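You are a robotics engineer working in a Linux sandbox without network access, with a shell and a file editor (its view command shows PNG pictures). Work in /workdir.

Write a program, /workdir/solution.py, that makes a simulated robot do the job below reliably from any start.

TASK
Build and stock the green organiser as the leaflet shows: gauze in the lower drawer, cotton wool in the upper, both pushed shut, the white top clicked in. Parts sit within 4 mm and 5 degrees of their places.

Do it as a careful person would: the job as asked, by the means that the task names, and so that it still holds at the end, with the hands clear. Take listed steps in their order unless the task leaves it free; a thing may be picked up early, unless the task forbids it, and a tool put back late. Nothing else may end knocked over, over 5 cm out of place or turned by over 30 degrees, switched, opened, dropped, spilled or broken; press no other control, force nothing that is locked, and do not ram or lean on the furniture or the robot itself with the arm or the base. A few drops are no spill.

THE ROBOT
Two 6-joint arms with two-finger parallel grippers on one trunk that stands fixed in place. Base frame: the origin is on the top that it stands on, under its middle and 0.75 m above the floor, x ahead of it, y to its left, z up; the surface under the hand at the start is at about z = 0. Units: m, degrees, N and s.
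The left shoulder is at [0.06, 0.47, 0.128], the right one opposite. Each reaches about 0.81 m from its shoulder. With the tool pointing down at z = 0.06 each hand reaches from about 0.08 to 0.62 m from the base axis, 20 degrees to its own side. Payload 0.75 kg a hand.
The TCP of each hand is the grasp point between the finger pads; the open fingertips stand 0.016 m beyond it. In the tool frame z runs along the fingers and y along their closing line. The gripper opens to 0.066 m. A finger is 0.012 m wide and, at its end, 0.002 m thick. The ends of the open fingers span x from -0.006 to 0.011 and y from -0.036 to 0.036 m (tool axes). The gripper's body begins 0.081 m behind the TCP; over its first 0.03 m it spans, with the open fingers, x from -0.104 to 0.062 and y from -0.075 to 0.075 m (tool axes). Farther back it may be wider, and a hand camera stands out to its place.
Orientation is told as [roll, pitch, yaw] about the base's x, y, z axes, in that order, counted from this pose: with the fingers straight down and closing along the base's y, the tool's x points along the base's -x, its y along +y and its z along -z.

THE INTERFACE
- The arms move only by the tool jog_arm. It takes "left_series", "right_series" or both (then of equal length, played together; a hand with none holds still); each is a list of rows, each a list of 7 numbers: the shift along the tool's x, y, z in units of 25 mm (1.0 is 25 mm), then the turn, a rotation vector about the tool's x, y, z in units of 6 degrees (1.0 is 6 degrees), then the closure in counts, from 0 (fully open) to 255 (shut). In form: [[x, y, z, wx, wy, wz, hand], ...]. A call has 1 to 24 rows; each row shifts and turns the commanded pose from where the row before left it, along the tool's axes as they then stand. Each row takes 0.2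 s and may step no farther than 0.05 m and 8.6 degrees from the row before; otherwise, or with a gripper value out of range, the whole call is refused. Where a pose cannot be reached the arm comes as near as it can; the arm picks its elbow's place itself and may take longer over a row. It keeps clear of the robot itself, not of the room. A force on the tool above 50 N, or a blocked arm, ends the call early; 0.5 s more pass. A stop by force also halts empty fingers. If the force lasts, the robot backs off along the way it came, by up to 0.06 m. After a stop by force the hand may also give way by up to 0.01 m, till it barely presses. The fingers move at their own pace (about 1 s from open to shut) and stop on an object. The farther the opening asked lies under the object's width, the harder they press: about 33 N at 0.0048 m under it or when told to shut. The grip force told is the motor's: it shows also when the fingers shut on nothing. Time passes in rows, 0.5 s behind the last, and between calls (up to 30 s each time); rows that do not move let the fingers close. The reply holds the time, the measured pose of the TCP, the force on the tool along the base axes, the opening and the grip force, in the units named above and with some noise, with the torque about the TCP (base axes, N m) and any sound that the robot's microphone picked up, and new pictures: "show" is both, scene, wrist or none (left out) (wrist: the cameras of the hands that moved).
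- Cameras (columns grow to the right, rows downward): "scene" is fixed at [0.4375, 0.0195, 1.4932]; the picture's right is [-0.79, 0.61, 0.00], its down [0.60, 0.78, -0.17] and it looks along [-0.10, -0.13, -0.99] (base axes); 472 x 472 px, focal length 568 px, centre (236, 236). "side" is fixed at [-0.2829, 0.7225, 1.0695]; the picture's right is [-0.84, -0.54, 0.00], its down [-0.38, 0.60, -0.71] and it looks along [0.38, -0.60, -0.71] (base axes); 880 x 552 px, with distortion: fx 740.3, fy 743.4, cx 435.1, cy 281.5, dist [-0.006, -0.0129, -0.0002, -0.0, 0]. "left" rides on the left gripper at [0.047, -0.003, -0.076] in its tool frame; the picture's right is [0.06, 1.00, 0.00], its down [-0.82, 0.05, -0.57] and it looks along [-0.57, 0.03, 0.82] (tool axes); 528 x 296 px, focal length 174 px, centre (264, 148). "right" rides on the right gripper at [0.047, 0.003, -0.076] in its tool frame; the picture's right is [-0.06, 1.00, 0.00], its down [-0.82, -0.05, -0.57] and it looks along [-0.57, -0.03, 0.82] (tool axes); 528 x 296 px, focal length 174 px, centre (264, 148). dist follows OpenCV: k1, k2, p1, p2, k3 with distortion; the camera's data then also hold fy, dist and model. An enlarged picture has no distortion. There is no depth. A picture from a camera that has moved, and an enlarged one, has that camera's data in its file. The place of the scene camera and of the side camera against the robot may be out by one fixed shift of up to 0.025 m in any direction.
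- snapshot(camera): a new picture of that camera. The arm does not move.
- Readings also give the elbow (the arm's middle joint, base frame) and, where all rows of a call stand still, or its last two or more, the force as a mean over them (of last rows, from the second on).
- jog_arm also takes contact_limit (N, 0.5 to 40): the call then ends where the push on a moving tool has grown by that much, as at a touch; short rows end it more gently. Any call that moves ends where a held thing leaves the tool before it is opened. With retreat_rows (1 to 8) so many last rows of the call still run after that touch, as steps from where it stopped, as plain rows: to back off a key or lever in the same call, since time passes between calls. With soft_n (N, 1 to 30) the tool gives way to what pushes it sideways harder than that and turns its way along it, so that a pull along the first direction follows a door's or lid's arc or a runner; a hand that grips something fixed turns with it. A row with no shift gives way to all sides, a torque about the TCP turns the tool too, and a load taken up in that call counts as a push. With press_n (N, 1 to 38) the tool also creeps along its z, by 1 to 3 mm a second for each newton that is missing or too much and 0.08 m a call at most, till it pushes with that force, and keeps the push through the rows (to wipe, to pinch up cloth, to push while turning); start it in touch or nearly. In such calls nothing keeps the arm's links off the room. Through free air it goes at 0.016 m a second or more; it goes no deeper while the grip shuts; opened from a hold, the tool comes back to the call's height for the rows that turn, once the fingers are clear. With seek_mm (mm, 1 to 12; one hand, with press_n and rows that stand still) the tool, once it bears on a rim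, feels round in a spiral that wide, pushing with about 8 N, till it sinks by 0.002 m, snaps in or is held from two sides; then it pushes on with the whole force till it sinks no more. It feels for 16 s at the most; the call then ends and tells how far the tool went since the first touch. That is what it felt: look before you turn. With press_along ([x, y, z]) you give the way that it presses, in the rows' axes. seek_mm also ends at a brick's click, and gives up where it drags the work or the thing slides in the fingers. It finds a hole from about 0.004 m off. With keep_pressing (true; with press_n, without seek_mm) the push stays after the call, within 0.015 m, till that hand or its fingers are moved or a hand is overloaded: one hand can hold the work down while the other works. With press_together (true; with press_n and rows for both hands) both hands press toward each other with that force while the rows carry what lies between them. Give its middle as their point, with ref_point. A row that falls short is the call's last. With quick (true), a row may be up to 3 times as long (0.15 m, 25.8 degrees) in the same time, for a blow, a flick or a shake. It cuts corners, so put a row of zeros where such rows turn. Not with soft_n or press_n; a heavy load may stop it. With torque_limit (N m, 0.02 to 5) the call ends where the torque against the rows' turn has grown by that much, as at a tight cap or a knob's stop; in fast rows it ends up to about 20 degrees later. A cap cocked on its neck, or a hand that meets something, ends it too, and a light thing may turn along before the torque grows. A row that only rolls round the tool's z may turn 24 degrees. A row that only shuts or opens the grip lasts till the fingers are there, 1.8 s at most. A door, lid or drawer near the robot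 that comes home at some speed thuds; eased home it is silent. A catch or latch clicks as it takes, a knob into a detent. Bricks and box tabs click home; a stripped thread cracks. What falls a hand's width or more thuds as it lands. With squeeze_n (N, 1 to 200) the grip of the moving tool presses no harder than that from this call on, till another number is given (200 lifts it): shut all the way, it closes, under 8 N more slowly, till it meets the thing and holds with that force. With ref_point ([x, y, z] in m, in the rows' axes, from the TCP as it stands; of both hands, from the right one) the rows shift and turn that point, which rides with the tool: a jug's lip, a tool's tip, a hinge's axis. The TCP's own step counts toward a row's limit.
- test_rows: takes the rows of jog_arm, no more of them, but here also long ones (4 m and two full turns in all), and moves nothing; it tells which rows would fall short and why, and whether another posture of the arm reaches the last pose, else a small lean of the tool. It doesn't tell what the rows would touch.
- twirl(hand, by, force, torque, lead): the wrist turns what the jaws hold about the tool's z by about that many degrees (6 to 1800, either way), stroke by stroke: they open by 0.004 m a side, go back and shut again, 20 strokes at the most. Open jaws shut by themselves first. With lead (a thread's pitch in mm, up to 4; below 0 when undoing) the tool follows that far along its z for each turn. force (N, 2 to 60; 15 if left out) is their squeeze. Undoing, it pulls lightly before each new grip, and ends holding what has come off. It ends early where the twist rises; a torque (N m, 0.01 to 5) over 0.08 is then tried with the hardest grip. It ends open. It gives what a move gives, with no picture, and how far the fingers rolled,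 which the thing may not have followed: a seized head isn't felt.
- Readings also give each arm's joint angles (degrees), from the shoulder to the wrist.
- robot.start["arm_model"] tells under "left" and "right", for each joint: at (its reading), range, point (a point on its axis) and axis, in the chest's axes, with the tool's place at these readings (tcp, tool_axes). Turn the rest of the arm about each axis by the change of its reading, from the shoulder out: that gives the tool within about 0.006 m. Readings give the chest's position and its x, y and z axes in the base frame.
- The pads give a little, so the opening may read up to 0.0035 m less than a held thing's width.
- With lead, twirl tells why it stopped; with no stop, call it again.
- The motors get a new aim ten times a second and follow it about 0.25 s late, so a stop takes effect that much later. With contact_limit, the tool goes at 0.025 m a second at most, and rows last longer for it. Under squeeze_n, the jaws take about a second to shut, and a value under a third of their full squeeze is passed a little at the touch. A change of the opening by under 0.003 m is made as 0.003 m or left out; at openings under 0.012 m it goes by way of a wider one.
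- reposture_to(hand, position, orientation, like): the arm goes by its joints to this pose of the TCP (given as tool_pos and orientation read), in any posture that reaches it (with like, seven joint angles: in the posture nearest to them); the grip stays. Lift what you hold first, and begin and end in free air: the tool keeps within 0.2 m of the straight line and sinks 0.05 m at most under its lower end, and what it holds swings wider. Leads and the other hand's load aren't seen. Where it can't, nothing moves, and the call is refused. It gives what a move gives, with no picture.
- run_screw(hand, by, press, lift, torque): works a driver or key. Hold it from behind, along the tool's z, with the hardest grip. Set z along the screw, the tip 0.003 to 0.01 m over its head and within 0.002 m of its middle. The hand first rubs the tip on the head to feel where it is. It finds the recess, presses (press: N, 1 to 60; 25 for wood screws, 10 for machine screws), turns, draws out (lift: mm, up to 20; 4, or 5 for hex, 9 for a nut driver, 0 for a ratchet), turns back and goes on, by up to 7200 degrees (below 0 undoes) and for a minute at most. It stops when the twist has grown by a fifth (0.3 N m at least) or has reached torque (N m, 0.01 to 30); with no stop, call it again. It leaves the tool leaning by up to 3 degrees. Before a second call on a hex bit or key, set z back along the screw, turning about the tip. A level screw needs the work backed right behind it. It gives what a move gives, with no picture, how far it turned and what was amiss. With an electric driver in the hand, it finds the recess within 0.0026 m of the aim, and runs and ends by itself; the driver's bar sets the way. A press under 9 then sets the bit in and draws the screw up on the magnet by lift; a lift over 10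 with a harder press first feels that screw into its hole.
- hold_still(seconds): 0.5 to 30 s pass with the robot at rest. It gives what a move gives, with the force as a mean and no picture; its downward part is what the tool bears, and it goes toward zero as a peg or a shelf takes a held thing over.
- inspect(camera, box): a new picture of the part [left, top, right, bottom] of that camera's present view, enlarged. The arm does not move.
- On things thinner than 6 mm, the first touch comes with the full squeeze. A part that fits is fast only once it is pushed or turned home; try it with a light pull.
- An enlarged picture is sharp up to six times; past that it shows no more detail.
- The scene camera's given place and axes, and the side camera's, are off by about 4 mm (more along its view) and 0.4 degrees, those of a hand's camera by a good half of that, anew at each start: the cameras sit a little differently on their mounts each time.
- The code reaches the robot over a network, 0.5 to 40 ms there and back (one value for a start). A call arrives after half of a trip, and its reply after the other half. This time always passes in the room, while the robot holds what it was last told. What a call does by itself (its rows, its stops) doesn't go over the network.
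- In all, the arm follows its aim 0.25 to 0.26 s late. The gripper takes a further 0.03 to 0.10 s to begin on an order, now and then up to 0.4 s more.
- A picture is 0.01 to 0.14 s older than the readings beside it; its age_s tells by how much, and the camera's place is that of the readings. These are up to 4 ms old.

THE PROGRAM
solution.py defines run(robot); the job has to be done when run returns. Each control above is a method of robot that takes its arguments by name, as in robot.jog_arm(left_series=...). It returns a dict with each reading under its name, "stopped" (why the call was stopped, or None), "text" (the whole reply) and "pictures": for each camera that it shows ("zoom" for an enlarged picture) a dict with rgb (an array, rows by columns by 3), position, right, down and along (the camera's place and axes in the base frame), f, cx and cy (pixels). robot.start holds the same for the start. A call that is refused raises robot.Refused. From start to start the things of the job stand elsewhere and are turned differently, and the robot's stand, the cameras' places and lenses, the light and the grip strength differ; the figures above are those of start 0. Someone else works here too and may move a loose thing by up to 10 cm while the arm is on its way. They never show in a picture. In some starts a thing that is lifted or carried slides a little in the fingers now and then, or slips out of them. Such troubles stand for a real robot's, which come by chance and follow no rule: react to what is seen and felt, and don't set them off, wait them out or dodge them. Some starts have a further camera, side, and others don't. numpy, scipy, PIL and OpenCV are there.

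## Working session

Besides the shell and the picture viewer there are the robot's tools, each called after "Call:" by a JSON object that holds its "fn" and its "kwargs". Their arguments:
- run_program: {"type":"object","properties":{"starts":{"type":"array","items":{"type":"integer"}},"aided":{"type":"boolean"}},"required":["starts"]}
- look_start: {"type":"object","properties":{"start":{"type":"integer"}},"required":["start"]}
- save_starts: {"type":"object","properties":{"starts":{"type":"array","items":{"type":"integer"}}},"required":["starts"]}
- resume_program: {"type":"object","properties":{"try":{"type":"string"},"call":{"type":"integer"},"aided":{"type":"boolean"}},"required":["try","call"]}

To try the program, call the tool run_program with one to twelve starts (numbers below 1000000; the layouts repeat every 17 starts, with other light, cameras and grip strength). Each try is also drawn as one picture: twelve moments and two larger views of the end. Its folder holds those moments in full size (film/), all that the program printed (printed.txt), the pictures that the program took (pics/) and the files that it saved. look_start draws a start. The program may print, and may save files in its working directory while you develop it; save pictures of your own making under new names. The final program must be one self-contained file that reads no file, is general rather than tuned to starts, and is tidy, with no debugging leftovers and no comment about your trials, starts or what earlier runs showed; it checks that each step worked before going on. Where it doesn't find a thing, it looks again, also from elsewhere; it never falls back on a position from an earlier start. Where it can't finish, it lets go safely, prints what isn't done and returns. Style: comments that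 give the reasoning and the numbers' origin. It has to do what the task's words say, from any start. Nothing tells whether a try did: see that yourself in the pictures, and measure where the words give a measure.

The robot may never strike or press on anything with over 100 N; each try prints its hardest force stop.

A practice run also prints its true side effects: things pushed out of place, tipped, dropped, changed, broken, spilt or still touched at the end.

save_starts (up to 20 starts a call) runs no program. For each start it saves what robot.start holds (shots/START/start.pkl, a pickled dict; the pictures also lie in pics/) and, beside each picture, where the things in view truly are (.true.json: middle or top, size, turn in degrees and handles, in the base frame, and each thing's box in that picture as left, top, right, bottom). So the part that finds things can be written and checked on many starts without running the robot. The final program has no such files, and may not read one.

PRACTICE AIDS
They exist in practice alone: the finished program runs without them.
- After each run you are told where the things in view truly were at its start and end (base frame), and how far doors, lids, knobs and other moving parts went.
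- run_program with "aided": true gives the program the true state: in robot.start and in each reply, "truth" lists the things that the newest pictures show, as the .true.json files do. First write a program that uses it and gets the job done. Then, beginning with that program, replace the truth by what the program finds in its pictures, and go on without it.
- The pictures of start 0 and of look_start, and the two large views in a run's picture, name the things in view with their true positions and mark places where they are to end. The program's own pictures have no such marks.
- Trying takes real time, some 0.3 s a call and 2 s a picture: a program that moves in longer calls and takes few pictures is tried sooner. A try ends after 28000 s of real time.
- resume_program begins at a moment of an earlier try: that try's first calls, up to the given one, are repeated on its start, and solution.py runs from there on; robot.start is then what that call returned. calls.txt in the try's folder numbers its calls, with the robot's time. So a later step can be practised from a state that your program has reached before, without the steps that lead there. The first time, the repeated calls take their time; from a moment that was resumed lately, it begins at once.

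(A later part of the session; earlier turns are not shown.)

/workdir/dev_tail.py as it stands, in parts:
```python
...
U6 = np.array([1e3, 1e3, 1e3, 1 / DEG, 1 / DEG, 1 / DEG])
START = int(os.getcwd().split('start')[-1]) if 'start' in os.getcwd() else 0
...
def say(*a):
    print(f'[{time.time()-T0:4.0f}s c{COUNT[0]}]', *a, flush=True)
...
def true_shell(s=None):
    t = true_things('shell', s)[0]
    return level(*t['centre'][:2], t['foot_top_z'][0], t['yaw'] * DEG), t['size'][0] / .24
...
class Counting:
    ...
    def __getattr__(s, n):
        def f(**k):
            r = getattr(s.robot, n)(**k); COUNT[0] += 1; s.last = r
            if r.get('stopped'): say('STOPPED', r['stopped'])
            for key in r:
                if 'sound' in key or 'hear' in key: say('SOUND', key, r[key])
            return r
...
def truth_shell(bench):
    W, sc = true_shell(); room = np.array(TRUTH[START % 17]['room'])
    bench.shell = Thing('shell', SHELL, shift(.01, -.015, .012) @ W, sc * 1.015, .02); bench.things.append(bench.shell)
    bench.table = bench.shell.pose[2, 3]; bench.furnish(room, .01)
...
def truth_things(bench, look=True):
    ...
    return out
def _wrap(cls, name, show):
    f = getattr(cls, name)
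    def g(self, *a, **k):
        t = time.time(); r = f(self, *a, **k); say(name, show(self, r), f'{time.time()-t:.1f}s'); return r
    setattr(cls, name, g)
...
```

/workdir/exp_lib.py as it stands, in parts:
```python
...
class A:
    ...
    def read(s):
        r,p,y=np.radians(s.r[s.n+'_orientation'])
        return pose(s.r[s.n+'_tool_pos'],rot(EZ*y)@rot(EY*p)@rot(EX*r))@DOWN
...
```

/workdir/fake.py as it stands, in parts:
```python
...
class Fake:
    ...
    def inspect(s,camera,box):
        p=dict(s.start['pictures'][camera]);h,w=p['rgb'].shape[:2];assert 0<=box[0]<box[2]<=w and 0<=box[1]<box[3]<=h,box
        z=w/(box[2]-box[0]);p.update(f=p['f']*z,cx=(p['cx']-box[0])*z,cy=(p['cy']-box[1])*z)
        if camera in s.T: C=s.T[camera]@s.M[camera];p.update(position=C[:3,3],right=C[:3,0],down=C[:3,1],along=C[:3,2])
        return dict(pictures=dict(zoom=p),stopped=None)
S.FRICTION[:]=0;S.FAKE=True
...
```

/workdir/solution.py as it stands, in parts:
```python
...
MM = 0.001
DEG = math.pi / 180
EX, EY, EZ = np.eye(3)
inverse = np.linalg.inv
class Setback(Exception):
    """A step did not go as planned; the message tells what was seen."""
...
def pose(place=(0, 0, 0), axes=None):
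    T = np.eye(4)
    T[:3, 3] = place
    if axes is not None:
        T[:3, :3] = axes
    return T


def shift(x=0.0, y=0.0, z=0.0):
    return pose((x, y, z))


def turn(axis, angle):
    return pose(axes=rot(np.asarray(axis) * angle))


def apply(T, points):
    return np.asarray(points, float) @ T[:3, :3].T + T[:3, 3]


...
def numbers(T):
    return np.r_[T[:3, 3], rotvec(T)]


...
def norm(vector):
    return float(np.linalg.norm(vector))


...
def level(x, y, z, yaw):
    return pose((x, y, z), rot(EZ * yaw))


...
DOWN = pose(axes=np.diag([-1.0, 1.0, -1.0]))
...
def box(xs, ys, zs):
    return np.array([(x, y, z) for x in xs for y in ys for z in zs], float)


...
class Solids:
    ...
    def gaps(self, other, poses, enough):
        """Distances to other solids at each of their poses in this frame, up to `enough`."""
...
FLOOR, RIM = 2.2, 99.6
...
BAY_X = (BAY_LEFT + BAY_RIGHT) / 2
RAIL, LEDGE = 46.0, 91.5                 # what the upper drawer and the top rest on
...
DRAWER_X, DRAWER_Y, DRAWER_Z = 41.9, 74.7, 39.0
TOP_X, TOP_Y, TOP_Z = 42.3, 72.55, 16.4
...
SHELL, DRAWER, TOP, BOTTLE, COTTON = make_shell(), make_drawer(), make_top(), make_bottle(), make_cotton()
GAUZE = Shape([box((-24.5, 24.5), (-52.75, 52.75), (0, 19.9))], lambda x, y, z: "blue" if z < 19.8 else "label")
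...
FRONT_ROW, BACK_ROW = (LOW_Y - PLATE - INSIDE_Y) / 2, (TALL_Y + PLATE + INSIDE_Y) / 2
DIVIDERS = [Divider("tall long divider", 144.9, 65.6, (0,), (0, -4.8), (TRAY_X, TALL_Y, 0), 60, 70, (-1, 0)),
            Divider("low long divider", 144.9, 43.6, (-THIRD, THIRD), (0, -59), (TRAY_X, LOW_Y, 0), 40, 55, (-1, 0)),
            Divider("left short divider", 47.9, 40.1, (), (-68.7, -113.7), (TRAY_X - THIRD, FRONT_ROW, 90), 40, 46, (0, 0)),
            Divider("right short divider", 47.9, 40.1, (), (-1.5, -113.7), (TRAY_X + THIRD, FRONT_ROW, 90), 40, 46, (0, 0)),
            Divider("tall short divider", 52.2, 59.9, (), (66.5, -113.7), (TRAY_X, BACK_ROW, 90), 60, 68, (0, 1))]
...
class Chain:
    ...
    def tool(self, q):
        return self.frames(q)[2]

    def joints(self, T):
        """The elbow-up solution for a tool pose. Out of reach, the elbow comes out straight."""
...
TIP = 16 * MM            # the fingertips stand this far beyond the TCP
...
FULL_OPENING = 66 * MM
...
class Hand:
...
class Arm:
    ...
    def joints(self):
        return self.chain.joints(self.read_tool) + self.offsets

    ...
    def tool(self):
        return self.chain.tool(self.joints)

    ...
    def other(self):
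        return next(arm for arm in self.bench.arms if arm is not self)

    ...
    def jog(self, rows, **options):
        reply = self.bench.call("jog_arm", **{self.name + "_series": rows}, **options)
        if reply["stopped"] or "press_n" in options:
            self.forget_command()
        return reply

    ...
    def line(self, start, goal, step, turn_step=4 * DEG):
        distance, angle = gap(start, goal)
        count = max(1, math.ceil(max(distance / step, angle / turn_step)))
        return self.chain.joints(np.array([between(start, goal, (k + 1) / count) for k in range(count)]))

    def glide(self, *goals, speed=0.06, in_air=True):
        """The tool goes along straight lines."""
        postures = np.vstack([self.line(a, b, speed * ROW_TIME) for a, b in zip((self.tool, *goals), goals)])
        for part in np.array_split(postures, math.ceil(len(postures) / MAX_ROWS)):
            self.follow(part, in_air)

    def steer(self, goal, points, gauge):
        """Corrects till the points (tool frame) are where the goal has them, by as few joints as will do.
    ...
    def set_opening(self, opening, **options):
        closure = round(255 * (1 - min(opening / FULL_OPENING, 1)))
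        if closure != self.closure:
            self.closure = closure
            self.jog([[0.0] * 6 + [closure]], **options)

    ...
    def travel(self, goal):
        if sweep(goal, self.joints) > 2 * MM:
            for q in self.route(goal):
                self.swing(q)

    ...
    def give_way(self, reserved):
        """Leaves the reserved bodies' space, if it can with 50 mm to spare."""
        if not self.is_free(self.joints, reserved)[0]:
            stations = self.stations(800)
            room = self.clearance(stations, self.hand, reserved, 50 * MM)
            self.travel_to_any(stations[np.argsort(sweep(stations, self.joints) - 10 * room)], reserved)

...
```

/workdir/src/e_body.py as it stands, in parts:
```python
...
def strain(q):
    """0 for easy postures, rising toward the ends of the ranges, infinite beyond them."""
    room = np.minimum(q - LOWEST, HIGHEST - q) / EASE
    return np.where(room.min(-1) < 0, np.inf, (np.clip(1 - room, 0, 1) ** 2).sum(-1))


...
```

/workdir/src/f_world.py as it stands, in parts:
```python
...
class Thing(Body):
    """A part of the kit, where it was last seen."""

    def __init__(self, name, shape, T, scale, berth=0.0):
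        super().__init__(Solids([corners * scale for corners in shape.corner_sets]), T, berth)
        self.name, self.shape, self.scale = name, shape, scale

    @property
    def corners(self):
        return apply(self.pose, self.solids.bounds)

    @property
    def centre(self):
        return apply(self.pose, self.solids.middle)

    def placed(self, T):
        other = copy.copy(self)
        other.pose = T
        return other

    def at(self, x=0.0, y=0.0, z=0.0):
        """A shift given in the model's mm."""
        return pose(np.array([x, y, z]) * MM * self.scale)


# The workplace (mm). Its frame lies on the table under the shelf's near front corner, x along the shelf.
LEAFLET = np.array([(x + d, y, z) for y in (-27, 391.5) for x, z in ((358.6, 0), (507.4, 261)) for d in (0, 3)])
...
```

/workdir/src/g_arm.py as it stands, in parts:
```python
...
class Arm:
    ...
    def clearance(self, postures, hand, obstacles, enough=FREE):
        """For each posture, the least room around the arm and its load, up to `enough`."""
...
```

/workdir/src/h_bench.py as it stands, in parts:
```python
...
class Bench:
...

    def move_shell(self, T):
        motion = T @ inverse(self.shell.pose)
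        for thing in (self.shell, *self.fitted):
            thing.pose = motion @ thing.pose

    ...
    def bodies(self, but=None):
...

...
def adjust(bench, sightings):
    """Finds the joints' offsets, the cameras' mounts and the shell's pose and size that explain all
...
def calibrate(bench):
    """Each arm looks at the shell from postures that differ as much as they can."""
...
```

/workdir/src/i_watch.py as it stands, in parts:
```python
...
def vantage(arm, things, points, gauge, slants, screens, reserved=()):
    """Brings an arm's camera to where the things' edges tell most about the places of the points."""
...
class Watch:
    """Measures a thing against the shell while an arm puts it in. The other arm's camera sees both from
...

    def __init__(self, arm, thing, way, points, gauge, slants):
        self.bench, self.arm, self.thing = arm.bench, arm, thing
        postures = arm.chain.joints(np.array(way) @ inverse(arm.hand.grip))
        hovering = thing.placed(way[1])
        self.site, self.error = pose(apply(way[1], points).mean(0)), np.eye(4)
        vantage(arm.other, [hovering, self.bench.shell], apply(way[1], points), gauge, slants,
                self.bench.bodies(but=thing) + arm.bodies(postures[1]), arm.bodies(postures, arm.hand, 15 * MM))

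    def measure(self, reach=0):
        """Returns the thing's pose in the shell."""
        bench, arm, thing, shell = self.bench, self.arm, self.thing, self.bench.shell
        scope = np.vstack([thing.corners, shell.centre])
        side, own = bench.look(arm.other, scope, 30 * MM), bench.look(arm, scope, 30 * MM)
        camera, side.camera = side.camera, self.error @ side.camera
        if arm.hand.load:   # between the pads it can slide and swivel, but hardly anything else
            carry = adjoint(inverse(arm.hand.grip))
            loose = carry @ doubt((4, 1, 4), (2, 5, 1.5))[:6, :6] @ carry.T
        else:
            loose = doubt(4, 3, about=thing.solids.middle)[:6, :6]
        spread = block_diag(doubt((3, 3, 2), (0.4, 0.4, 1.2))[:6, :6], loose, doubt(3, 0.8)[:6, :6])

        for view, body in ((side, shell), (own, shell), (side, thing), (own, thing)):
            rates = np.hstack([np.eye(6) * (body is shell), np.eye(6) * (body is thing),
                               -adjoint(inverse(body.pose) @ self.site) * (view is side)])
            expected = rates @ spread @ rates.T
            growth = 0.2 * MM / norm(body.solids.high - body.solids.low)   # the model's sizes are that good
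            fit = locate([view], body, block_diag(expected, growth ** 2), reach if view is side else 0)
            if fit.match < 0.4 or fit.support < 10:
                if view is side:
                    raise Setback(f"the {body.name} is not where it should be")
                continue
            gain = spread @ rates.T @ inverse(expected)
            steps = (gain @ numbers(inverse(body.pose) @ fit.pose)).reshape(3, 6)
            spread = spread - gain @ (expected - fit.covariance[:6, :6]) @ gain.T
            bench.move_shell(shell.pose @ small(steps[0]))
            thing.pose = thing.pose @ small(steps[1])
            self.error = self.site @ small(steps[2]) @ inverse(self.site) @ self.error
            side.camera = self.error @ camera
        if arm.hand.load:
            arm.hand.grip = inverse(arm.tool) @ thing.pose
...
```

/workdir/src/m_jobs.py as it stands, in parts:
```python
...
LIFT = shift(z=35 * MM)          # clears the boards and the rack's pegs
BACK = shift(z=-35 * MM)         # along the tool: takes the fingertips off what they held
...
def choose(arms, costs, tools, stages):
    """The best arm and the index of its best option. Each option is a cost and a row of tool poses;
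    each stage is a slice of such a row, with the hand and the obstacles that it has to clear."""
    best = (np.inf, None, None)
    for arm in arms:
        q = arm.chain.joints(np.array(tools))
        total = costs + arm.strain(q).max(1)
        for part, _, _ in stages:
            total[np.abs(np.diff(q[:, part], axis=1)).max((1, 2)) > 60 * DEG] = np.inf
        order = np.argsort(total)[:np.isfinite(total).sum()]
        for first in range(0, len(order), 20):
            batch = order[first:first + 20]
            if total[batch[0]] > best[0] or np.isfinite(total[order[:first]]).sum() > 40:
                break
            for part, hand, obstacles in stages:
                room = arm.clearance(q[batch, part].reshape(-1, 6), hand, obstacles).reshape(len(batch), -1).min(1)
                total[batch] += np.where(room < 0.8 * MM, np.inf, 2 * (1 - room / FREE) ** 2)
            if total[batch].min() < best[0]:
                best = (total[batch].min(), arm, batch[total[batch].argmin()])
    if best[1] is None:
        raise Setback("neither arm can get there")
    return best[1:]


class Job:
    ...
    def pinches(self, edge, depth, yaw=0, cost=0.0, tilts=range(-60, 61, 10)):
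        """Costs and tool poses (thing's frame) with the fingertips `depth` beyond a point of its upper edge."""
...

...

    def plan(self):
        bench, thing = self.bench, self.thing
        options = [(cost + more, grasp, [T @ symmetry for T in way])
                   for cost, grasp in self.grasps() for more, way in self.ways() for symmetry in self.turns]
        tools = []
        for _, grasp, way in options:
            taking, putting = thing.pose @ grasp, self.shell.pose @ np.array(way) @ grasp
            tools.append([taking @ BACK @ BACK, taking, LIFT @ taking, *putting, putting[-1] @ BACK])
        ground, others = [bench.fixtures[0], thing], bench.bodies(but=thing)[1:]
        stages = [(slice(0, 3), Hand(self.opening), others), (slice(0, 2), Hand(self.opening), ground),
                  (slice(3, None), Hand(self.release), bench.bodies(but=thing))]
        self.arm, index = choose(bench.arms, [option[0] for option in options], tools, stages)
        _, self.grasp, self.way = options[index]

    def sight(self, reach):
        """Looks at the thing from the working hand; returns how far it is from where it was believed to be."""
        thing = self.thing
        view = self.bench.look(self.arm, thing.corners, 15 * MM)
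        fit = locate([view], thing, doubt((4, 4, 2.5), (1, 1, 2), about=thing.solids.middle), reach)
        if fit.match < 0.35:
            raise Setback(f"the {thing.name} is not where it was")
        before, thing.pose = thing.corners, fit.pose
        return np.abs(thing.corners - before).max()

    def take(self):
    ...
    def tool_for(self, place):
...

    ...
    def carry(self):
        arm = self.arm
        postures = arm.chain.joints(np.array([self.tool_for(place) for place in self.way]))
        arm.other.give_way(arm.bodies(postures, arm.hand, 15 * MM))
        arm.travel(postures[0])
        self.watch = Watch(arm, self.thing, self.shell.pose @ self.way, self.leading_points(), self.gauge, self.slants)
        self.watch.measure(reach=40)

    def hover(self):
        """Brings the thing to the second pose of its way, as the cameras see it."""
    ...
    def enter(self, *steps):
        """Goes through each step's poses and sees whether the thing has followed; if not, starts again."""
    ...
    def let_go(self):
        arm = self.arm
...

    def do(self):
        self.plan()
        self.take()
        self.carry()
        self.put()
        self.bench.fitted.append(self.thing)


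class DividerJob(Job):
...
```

View /workdir/runs/014_start0/film.png

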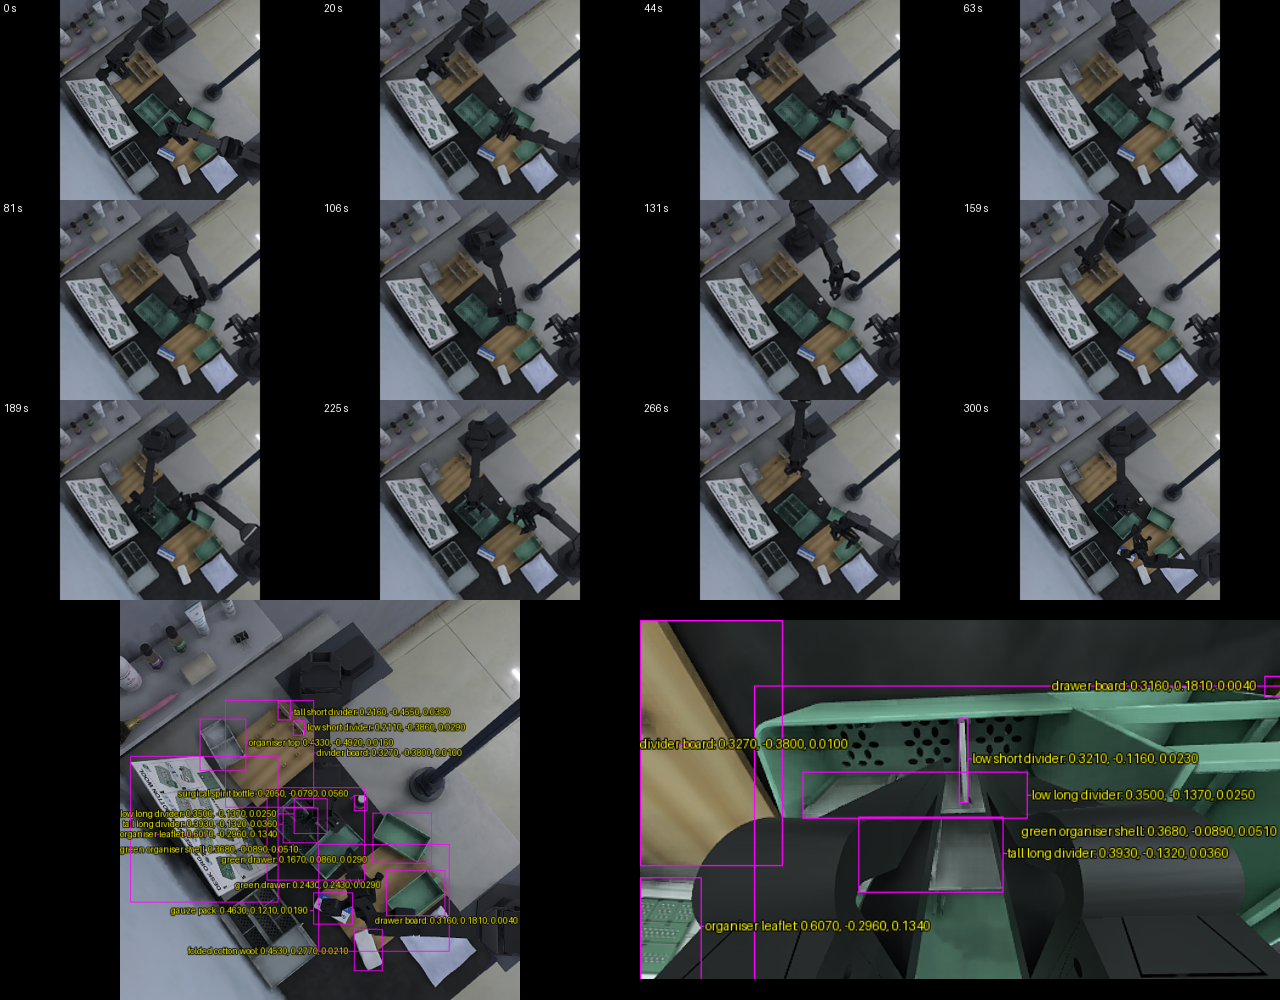

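```bash
cd /workdir && python3 - <<'EOF'
def sub(f,a,b,n=1):
    s=open(f).read();assert a in s,(f,a);open(f,'w').write(s.replace(a,b,n))
w='src/i_watch.py'
sub(w,'''            if fit.match < 0.4 or fit.support < 10:
                if view is side:
                    raise Setback(f"the {body.name} is not where it should be")
                continue
''','''            if fit.match < 0.4 or fit.support < 10:
                continue
            seen.add(body)
''')
sub(w,'''
        for view, body in ((side, shell)''','''
        seen = set()
        for view, body in ((side, shell)''')
sub(w,'''        if arm.hand.load:
            arm.hand.grip = inverse''','''        for body in {shell, thing} - seen:
            raise Setback(f"the {body.name} is not where it should be")
        if arm.hand.load:
            arm.hand.grip = inverse''')
sub(w,'''        hovering = thing.placed(way[1])
''','')
sub(w,'[hovering, self.bench.shell]','[thing.placed(way[2]), self.bench.shell]')
sub(w,'arm.bodies(postures[1]), arm','arm.bodies(postures[2]), arm')
j='src/m_jobs.py'
s=open(j).read();a=s.index('    def plan(self):');b=s.index('    def sight(')
s=s[:a]+'''    def plan(self, ignored=()):
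        """Chooses the arm, the grasp and the way. Returns the bodies that they will fill."""
        bench, thing, shell = self.bench, self.thing, self.shell
        obstacles = [body for body in bench.bodies(but=thing) if body not in ignored]
        loose = [body for body in bench.loose if body in obstacles]
        ways = [(cost, np.array(way) @ symmetry) for cost, way in self.ways() for symmetry in self.turns
                if not any(meet(body, thing.placed(shell.pose @ T)) for body in loose for T in way)]
        # The pads should close along a level line, or they would tip the thing.
        grasps = [(cost + 10 * (thing.pose @ grasp)[2, 1] ** 2, grasp) for cost, grasp in self.grasps()]
        options = [(cost + more, grasp, way) for cost, grasp in grasps for more, way in ways]
        tools = []
        for _, grasp, way in options:
            taking, putting = thing.pose @ grasp, shell.pose @ way @ grasp
            tools.append([taking @ BACK @ BACK, taking, LIFT @ taking, *putting, putting[-1] @ BACK])
        stages = [(slice(0, 3), Hand(self.opening), obstacles[1:]), (slice(0, 2), Hand(self.opening), [obstacles[0], thing]),
                  (slice(3, None), Hand(self.release), obstacles)]
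        self.arm, index = choose(bench.arms, [option[0] for option in options], tools, stages)
        _, self.grasp, self.way = options[index]
        return (self.arm.bodies(self.arm.chain.joints(np.array(tools[index])), Hand(self.opening))
                + [thing.placed(shell.pose @ T) for T in self.way])

    def make_room(self):
        """Plans; if need be it first moves what is in the way, or brings the thing to where both arms reach."""
        try:
            self.plan()
        except Setback:
            others = [thing for thing in self.bench.loose if thing is not self.thing and thing.shape in HANDLING]
            try:
                needed = self.plan(ignored=others)
                movers = [thing for thing in others if any(meet(thing, body) for body in needed)]
            except Setback:
                needed, movers = [], [self.thing]
            for thing in movers:
                SetAside(HANDLING[thing.shape](self.bench, thing), needed).do()
            self.plan()

'''+s[b:]
s=s.replace('''        self.plan()
        self.take()
        self.carry()''','''        self.make_room()
        self.take()
        self.carry()''')
s=s.replace('''    for arm in arms:
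        q = arm.chain.joints(np.array(tools))''','''    for arm in arms if tools else ():
        q = arm.chain.joints(np.array(tools))''')
s+='''

class DrawerJob(Job):
    opening, release = 32 * MM, 22 * MM
    turns = (np.eye(4),)
    slants = (45, 72)
    allowed = (1.2, 1.2, 0.45)

    def __init__(self, bench, thing, sill=FLOOR):
        super().__init__(bench, thing)
        self.sill = sill

    def grasps(self):
        return [grasp for side in (-1, 1) for y in (-50, -35, -20, -5)
                for grasp in self.pinches((side * (DRAWER_X - 0.95), y, DRAWER_Z), 24 * MM, 90, abs(y) / 100)]

    def leading_points(self):
        return box((-DRAWER_X, DRAWER_X), (DRAWER_Y - 30, DRAWER_Y), (0, DRAWER_Z)) * MM * self.thing.scale

    def place(self, depth, rise):
        """The drawer with its back end `depth` inside the shell."""
        return self.shell.at(BAY_X, -76 - DRAWER_Y + depth, self.sill + rise)

    def ways(self):
        # The upper drawer stays up only if its middle is well over the sill.
        rise, depths = (1.4, (50, 70, 90)) if self.sill == FLOOR else (2.2, (90, 100))
        return [((100 - depth) / 200, [self.place(-14, 30), self.place(-3.5, rise), self.place(6, rise), self.place(depth, 0.5)])
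                for depth in depths]

    def put(self):
        self.enter(self.way[2:3])
        self.arm.glide(self.tool_for(self.way[3]), speed=0.04, in_air=False)
        self.let_go()
        self.watch.measure()
        self.push_shut()

    def push_shut(self):
        bench, thing = self.bench, self.thing
        knob = thing.at(0, -DRAWER_Y - 12, 21)

        def tools(hand):
            out, home = thing.pose @ knob, self.shell.pose @ self.place(2 * DRAWER_Y, 0) @ knob
            return [LIFT @ out @ shift(y=-15 * MM) @ hand, out @ shift(y=-8 * MM) @ hand, home @ hand]

        options = []
        for tilt, swivel, spin in itertools.product((30, 40, 50, 60), range(-60, 61, 15), range(0, 360, 45)):
            hand = turn(EZ, swivel * DEG) @ turn(EX, tilt * DEG) @ DOWN @ turn(EZ, spin * DEG)
            tips = apply(hand, box((-6 * MM, 6 * MM), (-2.4 * MM, 2.4 * MM), (TIP,)))
            foremost = tips[tips[:, 1] > tips[:, 1].max() - 1 * MM].mean(0)
            options.append((((tilt - 45) / 40) ** 2 + (swivel / 80) ** 2, pose(-foremost) @ hand))
        obstacles = bench.bodies(but=thing)
        arm, index = choose([self.arm], [cost for cost, _ in options], [tools(hand) for _, hand in options],
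                            [(slice(None), Hand(0), obstacles), (slice(0, 2), Hand(0), [thing])])
        hand = options[index][1]
        postures = arm.chain.joints(np.array(tools(hand)))
        arm.other.give_way(arm.bodies(postures, Hand(0), 10 * MM))
        arm.travel(postures[0])
        arm.set_opening(0)
        self.watch = Watch(arm, thing, self.shell.pose @ self.place(2 * DRAWER_Y, 0), postures, apply(knob, np.zeros((1, 3))), np.eye(3), (20, 60))
        _, before, home = tools(hand)
        arm.glide(before)
        arm.steer(before, [TIP * EZ], np.eye(3) / (2 * MM))
        arm.glide(pose(1.5 * MM * self.shell.pose[:3, 1]) @ home, speed=0.03, in_air=False)
        thing.pose = self.shell.pose @ self.place(2 * DRAWER_Y, 0)
        arm.glide(pose(-15 * MM * self.shell.pose[:3, 1]) @ home, in_air=False)
        self.watch.measure()


class StockJob(Job):
    opening = FULL_OPENING
    squeeze = 5                           # cartons and soft things are marked from about 7 N on
    slants = (15, 50)
    allowed = (1.0, 2.5, 2.5)

    def __init__(self, bench, thing, sill=FLOOR):
        super().__init__(bench, thing)
        self.sill, self.release = sill, 2 * thing.solids.high[0] + 5 * MM

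    def grasps(self):
        height = self.thing.shape.high[2] / MM
        return [grasp for y in (-14, 0, 14) for grasp in self.pinches((0, y, height), 13 * MM, 90, abs(y) / 20)]

    def ways(self):
        return [(z / 8, [self.shell.at(BAY_X, 0, height) for height in (RIM + 16, RIM + 4, RIM - 10, z)]) for z in range(60, 84, 3)]

    def put(self):
        self.hover()
        self.arm.glide(self.tool_for(self.way[-1]), speed=0.03)
        self.let_go()
        self.arm.set_opening(FULL_OPENING)
        self.thing.pose = self.shell.pose @ self.shell.at(BAY_X, 0, self.sill + 1.8)
        self.watch.measure(reach=30)


class BottleJob(Job):
    opening, release = 50 * MM, 38 * MM
    turns = [turn(EZ, angle * DEG) for angle in range(0, 360, 30)]
    allowed = (1.0, 1.0, 2.0)

    def grasps(self):
        return [grasp for yaw in range(0, 180, 30) for grasp in self.pinches((0, 0, 101), 9 * MM, yaw, tilts=range(-75, 76, 15))]

    def ways(self):
        return [(0, [self.shell.at(81.6, BACK_ROW, z) for z in (RIM + 16, 74, 50, FLOOR)])]

    def put(self):
        self.hover()
        self.arm.glide(self.tool_for(self.way[-1]), speed=0.04)
        self.let_go()
        self.watch.measure()


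class TopJob(Job):
    def grasps(self):
        depth = 10.5 * MM * self.thing.scale
        rib = [grasp for x in (-15, 0, 15) for grasp in self.pinches((x, 0, TOP_Z), depth, cost=abs(x) / 60)]
        return rib + [grasp for side in (-1, 1) for grasp in self.pinches((side * (TOP_X - 1.25), side * 18, TOP_Z), depth, 90, 1.0)]

    def ways(self):
        return [(0, [self.shell.at(BAY_X, 0, z) for z in (RIM + 18, RIM + 3.5, RIM - 6)])]

    def put(self):
        self.enter(self.way[2:])
        arm = self.arm
        reply = arm.jog([[0.0] * 6 + [arm.closure]] * 12, press_n=32, press_along=[float(v) for v in -arm.tool[2, :3]])
        print(reply["text"])
        self.watch.measure()
        self.let_go()
        self.watch.measure()


class SetAside(Job):
    """Puts a thing down on the table between the arms, out of the needed space."""

    def __init__(self, job, needed):
        super().__init__(job.bench, job.thing)
        self.grasps, self.opening, self.release, self.squeeze = job.grasps, job.opening, job.opening, job.squeeze
        self.turns, self.needed = (np.eye(4),), needed

    def ways(self):
        bench, thing = self.bench, self.thing
        keep_off = bench.bodies(but=thing)[1:] + self.needed
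        spots = sorted(itertools.product(np.arange(0.06, 0.3, 0.02), np.arange(-0.3, 0.1, 0.02)), key=lambda xy: math.dist(xy, (0.18, -0.05)))
        places = (level(x, y, bench.table, bench.random.uniform(-math.pi, math.pi)) for x, y in spots for _ in range(3))
        free = (T for T in places if not any(meet(thing.placed(T), body, 30 * MM) for body in keep_off))
        return [(0, inverse(self.shell.pose) @ [LIFT @ T, T]) for T in itertools.islice(free, 24)]

    def do(self):
        self.plan()
        self.take()
        arm = self.arm
        postures = arm.chain.joints(np.array([self.tool_for(place) for place in self.way]))
        arm.other.give_way(arm.bodies(postures, arm.hand, 15 * MM))
        arm.travel(postures[0])
        arm.glide(self.tool_for(self.way[1]), speed=0.03)
        self.let_go()


HANDLING = {DRAWER: DrawerJob, GAUZE: StockJob, COTTON: StockJob, BOTTLE: BottleJob, TOP: TopJob}
'''
s=s.replace("self.shell.pose @ self.way, self.leading_points()","self.shell.pose @ self.way[2], postures, self.leading_points()")
open(j,'w').write(s)
s=open(w).read();a=s.index('    def __init__(self, arm, thing, way');b=s.index('    def measure')
s=s[:a]+'''    def __init__(self, arm, thing, place, postures, points, gauge, slants):
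        """The view is chosen for the thing at `place`, with the arm in the third of its postures."""
        self.bench, self.arm, self.thing = arm.bench, arm, thing
        self.site, self.error = pose(apply(place, points).mean(0)), np.eye(4)
        vantage(arm.other, [thing.placed(place), self.bench.shell], apply(place, points), gauge, slants,
                self.bench.bodies(but=thing) + arm.bodies(postures[2]), arm.bodies(postures, arm.hand, 15 * MM))

'''+s[b:]
s=s.replace("reach if view is side else 0)","0 if body in seen else reach)")
open(w,'w').write(s)
sub('src/h_bench.py','''    def move_shell''','''    @property
    def loose(self):
        return [thing for thing in self.things if thing is not self.shell and thing not in self.fitted]

    def move_shell''')
sub('src/f_world.py','''# The workplace (mm)''','''def meet(a, b, room=4 * MM):
    """Do two bodies come nearer than that?"""
    return a.solids.gaps(b.solids, (inverse(a.pose) @ b.pose)[None], room)[0] < room


# The workplace (mm)''')
sub('dev_tail.py','''def _wrap(''','''def cached_calibrate(bench):
    if START in CAL and not globals().get('FAKE'):
        T, sc, arms = CAL[START]; bench.shell.__init__('shell', SHELL, np.array(T), sc); bench.table = T[2][3]
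        for a, (o, m) in zip(bench.arms, arms): a.offsets, a.mount, a.berth = np.array(o), np.array(m), 0.
    elif not globals().get('FAKE'):
        S = calibrate(bench); say('misfits', adjust(bench, S))
        open('cal.txt', 'w').write(repr((START, (bench.shell.pose.tolist(), float(bench.shell.scale), [(a.offsets.tolist(), a.mount.tolist()) for a in bench.arms]))))
    W, sc = true_shell(); say('shell err', numbers(inverse(W) @ bench.shell.pose) * U6, bench.shell.scale, sc)
    for a in bench.arms: say(a.name, a.offsets / DEG, numbers(inverse(a.given_mount) @ a.mount) * U6)
def _wrap(''')
sub('dev_tail.py','''            for key in r:
                if 'sound' in key or 'hear' in key: say('SOUND', key, r[key])''','''            for line in r['text'].split('\\n'):
                if any(w in line.lower() for w in ('sound', 'hear', 'click', 'thud')): say('SOUND', line)''')
EOF
cat > mk.sh <<'EOF'
#!/bin/bash
cd /workdir; (echo "CAL=dict(["; for f in runs/*/cal.txt; do [ -f $f ] && cat $f && echo ,; done; echo "])") > dev_cal.py
cat src/[a-z]_*.py dev_truth.py dev_cal.py dev_tail.py ${1:-e.py} > solution.py; python3 -c "import solution"
EOF
cat > e.py <<'EOF'
def main(robot):
    bench=Bench(robot);truth_shell(bench);cached_calibrate(bench)
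    T=truth_things(bench,True)
    D=sorted([T['drawer'],T['drawer2']],key=lambda t:norm(t.centre-apply(bench.shell.pose,(-.07,-.16,0))))
    jobs=[DividerJob(bench,T[d.name],d) for d in DIVIDERS] if globals().get('FAKE') else []
    for job in jobs+[DrawerJob(bench,D[0]),StockJob(bench,T['gauze']),DrawerJob(bench,D[1],RAIL),StockJob(bench,T['cotton'],RAIL),BottleJob(bench,T['bottle']),TopJob(bench,T['top'])]:
        try: job.do()
        except Setback as e:
            say('SETBACK',job.thing.name,e,[(x.name,x.lineno) for x in traceback.extract_tb(e.__traceback__)[1:]])
            if any(a.hand.load for a in bench.arms): raise
            bench.fitted.append(job.thing)
EOF
./mk.sh && timeout -s INT 200 python3 fake.py 0 3 2>&1| grep -v ' fit \|measure\|hover\|take'
```

```text
=== layout 0
[   0s c0] shell err [16.25  7.82 12.    0.    0.    0.  ] 1.036145833333333 1.0208333333333333
[   0s c0] left [0. 0. 0. 0. 0. 0.] [-0.  0. -0.  0. -0. -0.]
[   0s c0] right [0. 0. 0. 0. 0. 0.] [ 0.  0.  0.  0. -0. -0.]
FAIL KeyError('text') [('main', 1717), ('truth_things', 1687), ('examine', 1183), ('look', 1077), ('f', 1654)]
robot time 8 cpu 1
=== layout 3
[   0s c0] shell err [15.34  9.47 12.    0.    0.   -0.  ] 1.1503333333333334 1.1333333333333335
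[   0s c0] left [0. 0. 0. 0. 0. 0.] [-0.  0.  0.  0.  0.  0.]
[   0s c0] right [0. 0. 0. 0. 0. 0.] [ 0.  0.  0.  0. -0.  0.]
FAIL KeyError('text') [('main', 1717), ('truth_things', 1687), ('examine', 1183), ('look', 1077), ('f', 1654)]
robot time 4 cpu 0
```

```bash
cd /workdir && sed -i "s/pictures=dict(zoom=p),stopped=None)/pictures=dict(zoom=p),stopped=None,text='')/" fake.py && timeout -s INT 200 python3 fake.py 0 3 2>&1| grep -v ' fit \|measure\|hover\|take\|SOUND'
```

```text
=== layout 0
[   0s c0] shell err [16.25  7.82 12.    0.    0.    0.  ] 1.036145833333333 1.0208333333333333
[   0s c0] left [0. 0. 0. 0. 0. 0.] [-0.  0. -0.  0. -0. -0.]
[   0s c0] right [0. 0. 0. 0. 0. 0.] [ 0.  0.  0.  0. -0. -0.]
[   1s c5] examine rack True
[   1s c8] examine drawer True
[   1s c12] examine drawer2 True
[   2s c16] examine gauze True
[   2s c21] examine cotton True
[   2s c24] examine bottle True
[   2s c28] examine top True
[   2s c28] plan ('tall long divider', 'right', 'at', array([22.46,  0.  , 62.97]), 'z', array([ 0.,  0., -1.]), 'x', array([1., 0., 0.])) 0.2s
[   4s c45] __init__ [ -50.52 -136.68  227.17] 1.0s
[   5s c61] plan ('low long divider', 'right', 'at', array([ 0.  ,  0.  , 46.51]), 'z', array([ 0.,  0., -1.]), 'x', array([-1.,  0.,  0.])) 0.4s
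[   7s c80] __init__ [ -10.55 -194.92  267.17] 1.4s
[   7s c96] plan ('left short divider', 'right', 'at', array([ 0.  ,  0.  , 36.94]), 'z', array([ 0.,  0., -1.]), 'x', array([1., 0., 0.])) 0.4s
[   9s c114] __init__ [-174.27 -109.19  244.22] 1.0s
[   9s c127] plan ('right short divider', 'right', 'at', array([ 0.  ,  0.  , 36.94]), 'z', array([ 0.,  0., -1.]), 'x', array([1., 0., 0.])) 0.4s
[  10s c141] __init__ [-145.67  -93.54  228.87] 1.1s
[  11s c154] plan ('tall short divider', 'right', 'at', array([ 1.37,  0.  , 57.39]), 'z', array([ 0.34,  0.  , -0.94]), 'x', array([0.94, 0.  , 0.34])) 0.8s
[  13s c170] __init__ [-124.82   61.76  255.42] 1.2s
[  13s c183] plan ('drawer', 'left', 'at', array([-41.8 , -19.03,  31.93]), 'z', array([ 0.  ,  0.17, -0.98]), 'x', array([-0.  , -0.98, -0.17])) 0.3s
[  14s c183] plan ('bottle', 'right', 'at', array([  0. ,   0. , 110.1]), 'z', array([ 0.,  0., -1.]), 'x', array([-0.5 , -0.87,  0.  ])) 0.5s
[  14s c201] plan ('drawer', 'left', 'at', array([-41.8 , -19.03,  31.93]), 'z', array([ 0.  ,  0.17, -0.98]), 'x', array([-0.  , -0.98, -0.17])) 0.3s
[  15s c222] __init__ [ 98.32 -72.5  130.95] 1.0s
[  17s c243] __init__ [-55.78  20.82 285.78] 0.8s
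[  17s c248] plan ('gauze', 'left', 'at', array([-0.  , -1.03, 23.13]), 'z', array([ 0.  ,  0.34, -0.94]), 'x', array([-0.  ,  0.94,  0.34])) 0.7s
[  22s c273] __init__ [ 43.42  70.24 353.05] 1.3s
[  22s c284] plan ('drawer2', 'left', 'at', array([-41.8 , -52.43,  31.93]), 'z', array([-0.  , -0.17, -0.98]), 'x', array([-0.  ,  0.98, -0.17])) 0.2s
[  28s c299] __init__ [ 80.25 -32.72 205.85] 6.1s
[  30s c317] __init__ [ 73.4   58.98 221.1 ] 1.0s
[  30s c322] plan ('cotton', 'left', 'at', array([ 0.  ,  1.03, 26.3 ]), 'z', array([-0.  , -0.34, -0.94]), 'x', array([-0.  , -0.94,  0.34])) 0.6s
[  34s c345] __init__ [ 73.03  72.86 282.88] 1.6s
[  34s c356] plan ('bottle', 'right', 'at', array([ -1.57,   0.91, 109.87]), 'z', array([ 0.22, -0.13, -0.97]), 'x', array([-0.84,  0.48, -0.26])) 0.3s
[  36s c375] __init__ [ 25.28 -92.68 188.8 ] 1.4s
[  41s c385] SETBACK top neither arm can get there [('do', 1419), ('make_room', 1328), ('do', 1603), ('g', 1704), ('plan', 1311), ('choose', 1268)]
robot time 566 cpu 41
=== layout 3
[   0s c0] shell err [15.34  9.47 12.    0.    0.   -0.  ] 1.1503333333333334 1.1333333333333335
[   0s c0] left [0. 0. 0. 0. 0. 0.] [-0.  0.  0.  0.  0.  0.]
[   0s c0] right [0. 0. 0. 0. 0. 0.] [ 0.  0.  0.  0. -0.  0.]
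[   0s c3] examine rack True
[   1s c8] examine drawer True
[   1s c11] examine drawer2 True
[   1s c15] examine gauze True
[   2s c19] examine cotton True
[   2s c22] examine bottle True
[   2s c26] examine top True
[   2s c26] plan ('tall long divider', 'right', 'at', array([-38.53,   0.  ,  70.35]), 'z', array([ 0.,  0., -1.]), 'x', array([-1.,  0.,  0.])) 0.2s
[   4s c43] __init__ [  16.87 -149.71  257.28] 1.1s
[   4s c59] plan ('low long divider', 'right', 'at', array([ 0.69,  0.  , 45.47]), 'z', array([ 0.17,  0.  , -0.98]), 'x', array([-0.98,  0.  , -0.17])) 0.2s
[   6s c79] __init__ [  33.07 -243.39  232.99] 0.8s
[   6s c95] plan ('left short divider', 'right', 'at', array([ 0.  ,  0.  , 41.45]), 'z', array([ 0.,  0., -1.]), 'x', array([-1.,  0.,  0.])) 0.3s
[   9s c116] __init__ [-151.91  -10.68  264.95] 1.8s
[   9s c129] plan ('right short divider', 'right', 'at', array([ 0.  ,  0.  , 41.45]), 'z', array([ 0.,  0., -1.]), 'x', array([1., 0., 0.])) 0.4s
[  12s c143] __init__ [-151.91  -10.68  264.95] 1.0s
[  12s c156] plan ('tall short divider', 'right', 'at', array([ 1.37,  0.  , 64.13]), 'z', array([ 0.34,  0.  , -0.94]), 'x', array([0.94, 0.  , 0.34])) 0.5s
[  14s c172] __init__ [-136.56   48.06  231.11] 0.9s
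[  14s c185] plan ('drawer', 'right', 'at', array([46.41, -2.93, 36.68]), 'z', array([ 0.  ,  0.34, -0.94]), 'x', array([-0.  , -0.94, -0.34])) 0.4s
[  16s c203] __init__ [-280.79  -21.83  112.85] 1.1s
[  16s c223] __init__ [-176.05  -11.17  265.28] 0.7s
[  17s c228] plan ('gauze', 'left', 'at', array([ 0.  ,  1.03, 25.37]), 'z', array([-0.  , -0.34, -0.94]), 'x', array([-0.  ,  0.94, -0.34])) 0.2s
[  18s c245] __init__ [-127.26 -223.01  305.94] 0.6s
[  18s c256] plan ('drawer2', 'left', 'at', array([-46.41, -58.06,  36.32]), 'z', array([-0.  , -0.17, -0.98]), 'x', array([-0.  , -0.98,  0.17])) 0.2s
[  19s c275] __init__ [ 89.82 -53.69 180.8 ] 1.1s
[  20s c294] __init__ [ 72.74  -9.31 195.13] 1.1s
[  21s c299] plan ('cotton', 'left', 'at', array([ 0.  ,  1.03, 28.89]), 'z', array([-0.  , -0.34, -0.94]), 'x', array([-0.  ,  0.94, -0.34])) 0.2s
[  22s c317] __init__ [ 84.44 -81.49 298.51] 1.0s
[  22s c328] plan ('bottle', 'right', 'at', array([ -3.5 ,   0.  , 120.53]), 'z', array([ 0.5 ,  0.  , -0.87]), 'x', array([0.87, 0.  , 0.5 ])) 0.3s
[  24s c346] __init__ [-68.35  12.02 233.91] 1.1s
[  30s c356] SETBACK top neither arm can get there [('do', 1419), ('make_room', 1328), ('do', 1603), ('g', 1704), ('plan', 1311), ('choose', 1268)]
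robot time 507 cpu 30
```

```bash
cd /workdir && cat >> dev_tail.py <<'EOF'
_choose = choose
def choose(arms, costs, tools, stages):
    try: return _choose(arms, costs, tools, stages)
    except Setback:
        if not tools: say('choose: no options')
        for arm in arms if tools else ():
            q = arm.chain.joints(np.array(tools)); st = arm.strain(q); total = costs + st.max(1)
            say('choose:', arm.name, 'reach per pose', np.isfinite(st).sum(0), 'all', np.isfinite(total).sum(), 'of', len(total))
            for i in np.argsort(total)[:np.isfinite(total).sum()][::max(1, np.isfinite(total).sum() // 4)]:
                out = []
                for part, hand, obstacles in stages:
                    r = [arm.clearance(q[i, part], hand, [b]) for b in obstacles]; k = int(np.argmin([x.min() for x in r])); b = obstacles[k]
                    out.append((getattr(b, 'name', 'fix%d' % (arm.bench.fixtures.index(b) if b in arm.bench.fixtures else -1)), (r[k] * 1e3).round().tolist()))
                say('   z', tools[i][1][:3, 2], out)
        raise
EOF
./mk.sh && timeout -s INT 200 python3 fake.py 0 3 2>&1| grep  'choose:\|   z'
```

```text
[  14s c183] choose: no options
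[  37s c385] choose: left reach per pose [  0   0   0 120 124 128 116] all 0 of 260
[  37s c385] choose: right reach per pose [152 154 160 140 144 148 132] all 74 of 260
[  37s c385]    z [ 0.17 -0.02 -0.98] [('fix4', [-15.0, -24.0, -16.0]), ('top', [14.0, 2.0]), ('fix0', [14.0, 14.0, 14.0, 14.0])]
[  37s c385]    z [-0.5   0.05 -0.87] [('fix5', [-17.0, -17.0, -27.0]), ('top', [14.0, 1.0]), ('shell', [14.0, 14.0, 14.0, 14.0])]
[  37s c385]    z [-0.05 -0.5  -0.87] [('fix4', [-2.0, -11.0, -11.0]), ('top', [14.0, 1.0]), ('shell', [14.0, 7.0, 3.0, 14.0])]
[  37s c385]    z [ 0.07  0.64 -0.77] [('fix4', [-26.0, -26.0, -26.0]), ('top', [14.0, 1.0]), ('shell', [14.0, 7.0, 3.0, 14.0])]
[  37s c385]    z [-0.09 -0.86 -0.5 ] [('fix5', [-7.0, -20.0, -7.0]), ('fix0', [7.0, -28.0]), ('shell', [14.0, 9.0, 3.0, 14.0])]
[  37s c385] choose: left reach per pose [  0   0   0 120 124 128 116] all 0 of 260
[  37s c385] choose: right reach per pose [152 154 160 140 144 148 132] all 74 of 260
[  37s c385]    z [ 0.17 -0.02 -0.98] [('fix4', [-15.0, -24.0, -16.0]), ('top', [14.0, 2.0]), ('fix0', [14.0, 14.0, 14.0, 14.0])]
[  37s c385]    z [-0.5   0.05 -0.87] [('fix5', [-17.0, -17.0, -27.0]), ('top', [14.0, 1.0]), ('shell', [14.0, 14.0, 14.0, 14.0])]
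[  37s c385]    z [-0.05 -0.5  -0.87] [('fix4', [-2.0, -11.0, -11.0]), ('top', [14.0, 1.0]), ('shell', [14.0, 7.0, 3.0, 14.0])]
[  37s c385]    z [ 0.07  0.64 -0.77] [('fix4', [-26.0, -26.0, -26.0]), ('top', [14.0, 1.0]), ('shell', [14.0, 7.0, 3.0, 14.0])]
[  37s c385]    z [-0.09 -0.86 -0.5 ] [('fix5', [-7.0, -20.0, -7.0]), ('fix0', [7.0, -28.0]), ('shell', [14.0, 9.0, 3.0, 14.0])]
[  41s c385] choose: left reach per pose [   0    0    0 1990 1997 1885] all 0 of 3120
[  41s c385] choose: right reach per pose [1824 1848 1920 2772 2771 2731] all 1429 of 3120
[  41s c385]    z [ 0.  0. -1.] [('fix4', [-25.0, -25.0, -25.0]), ('top', [14.0, 3.0]), ('fix0', [14.0, 6.0, 14.0])]
[  41s c385]    z [-0.5   0.05 -0.87] [('fix5', [-25.0, -27.0, -10.0]), ('top', [14.0, 1.0]), ('left short divider', [14.0, 1.0, 14.0])]
[  41s c385]    z [ 0.04  0.34 -0.94] [('fix4', [-17.0, -23.0, -16.0]), ('top', [14.0, 2.0]), ('fix1', [-7.0, -17.0, -10.0])]
[  41s c385]    z [-0.04 -0.34 -0.94] [('fix4', [-12.0, -20.0, -16.0]), ('top', [14.0, 2.0]), ('fix1', [7.0, -2.0, 7.0])]
[  41s c385]    z [ 0.07  0.64 -0.77] [('fix4', [-26.0, -26.0, -26.0]), ('top', [14.0, 1.0]), ('fix0', [-7.0, -6.0, -8.0])]
[  26s c356] choose: left reach per pose [  0   0   0 124 128 128 120] all 0 of 260
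[  26s c356] choose: right reach per pose [216 248 244  80  80  84  80] all 60 of 260
[  26s c356]    z [ 0.45 -0.22 -0.87] [('fix4', [-1.0, -14.0, -13.0]), ('top', [14.0, 2.0]), ('fix0', [14.0, 14.0, 14.0, 14.0])]
[  26s c356]    z [ 0.31 -0.15 -0.94] [('fix4', [-10.0, -15.0, -17.0]), ('top', [14.0, 2.0]), ('fix0', [14.0, 14.0, 14.0, 14.0])]
[  26s c356]    z [-0.22 -0.45 -0.87] [('fix4', [-21.0, -26.0, -25.0]), ('top', [14.0, 2.0]), ('shell', [14.0, 8.0, 3.0, 14.0])]
[  26s c356]    z [ 0.15  0.31 -0.94] [('fix4', [-24.0, -22.0, -22.0]), ('top', [14.0, 2.0]), ('shell', [14.0, 9.0, 3.0, 14.0])]
[  26s c356] choose: left reach per pose [  0   0   0 124 128 128 120] all 0 of 260
[  26s c356] choose: right reach per pose [216 248 244  80  80  84  80] all 60 of 260
[  26s c356]    z [ 0.45 -0.22 -0.87] [('fix4', [-1.0, -14.0, -13.0]), ('top', [14.0, 2.0]), ('fix0', [14.0, 14.0, 14.0, 14.0])]
[  26s c356]    z [ 0.31 -0.15 -0.94] [('fix4', [-10.0, -15.0, -17.0]), ('top', [14.0, 2.0]), ('fix0', [14.0, 14.0, 14.0, 14.0])]
[  26s c356]    z [-0.22 -0.45 -0.87] [('fix4', [-21.0, -26.0, -25.0]), ('top', [14.0, 2.0]), ('shell', [14.0, 8.0, 3.0, 14.0])]
[  26s c356]    z [ 0.15  0.31 -0.94] [('fix4', [-24.0, -22.0, -22.0]), ('top', [14.0, 2.0]), ('shell', [14.0, 9.0, 3.0, 14.0])]
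[  32s c356] choose: left reach per pose [   0    0    0 2085 2128 2004] all 0 of 3120
[  32s c356] choose: right reach per pose [2592 2976 2928 2636 2670 2584] all 2215 of 3120
[  32s c356]    z [ 0.  0. -1.] [('fix4', [-23.0, -24.0, -24.0]), ('top', [14.0, 3.0]), ('fix0', [14.0, 7.0, 14.0])]
[  32s c356]    z [-0.31  0.15 -0.94] [('fix4', [-22.0, -25.0, -25.0]), ('top', [14.0, 2.0]), ('fix0', [14.0, 5.0, 14.0])]
[  32s c356]    z [-0.08 -0.16 -0.98] [('fix4', [-16.0, -23.0, -21.0]), ('top', [14.0, 2.0]), ('fix0', [14.0, 6.0, 14.0])]
[  32s c356]    z [ 0.15  0.31 -0.94] [('fix9', [-24.0, -6.0, -11.0]), ('top', [14.0, 2.0]), ('fix0', [14.0, 5.0, 14.0])]
[  32s c356]    z [ 0.34  0.69 -0.64] [('fix4', [-23.0, -24.0, -21.0]), ('top', [14.0, -2.0]), ('fix0', [14.0, 6.0, 14.0])]
```

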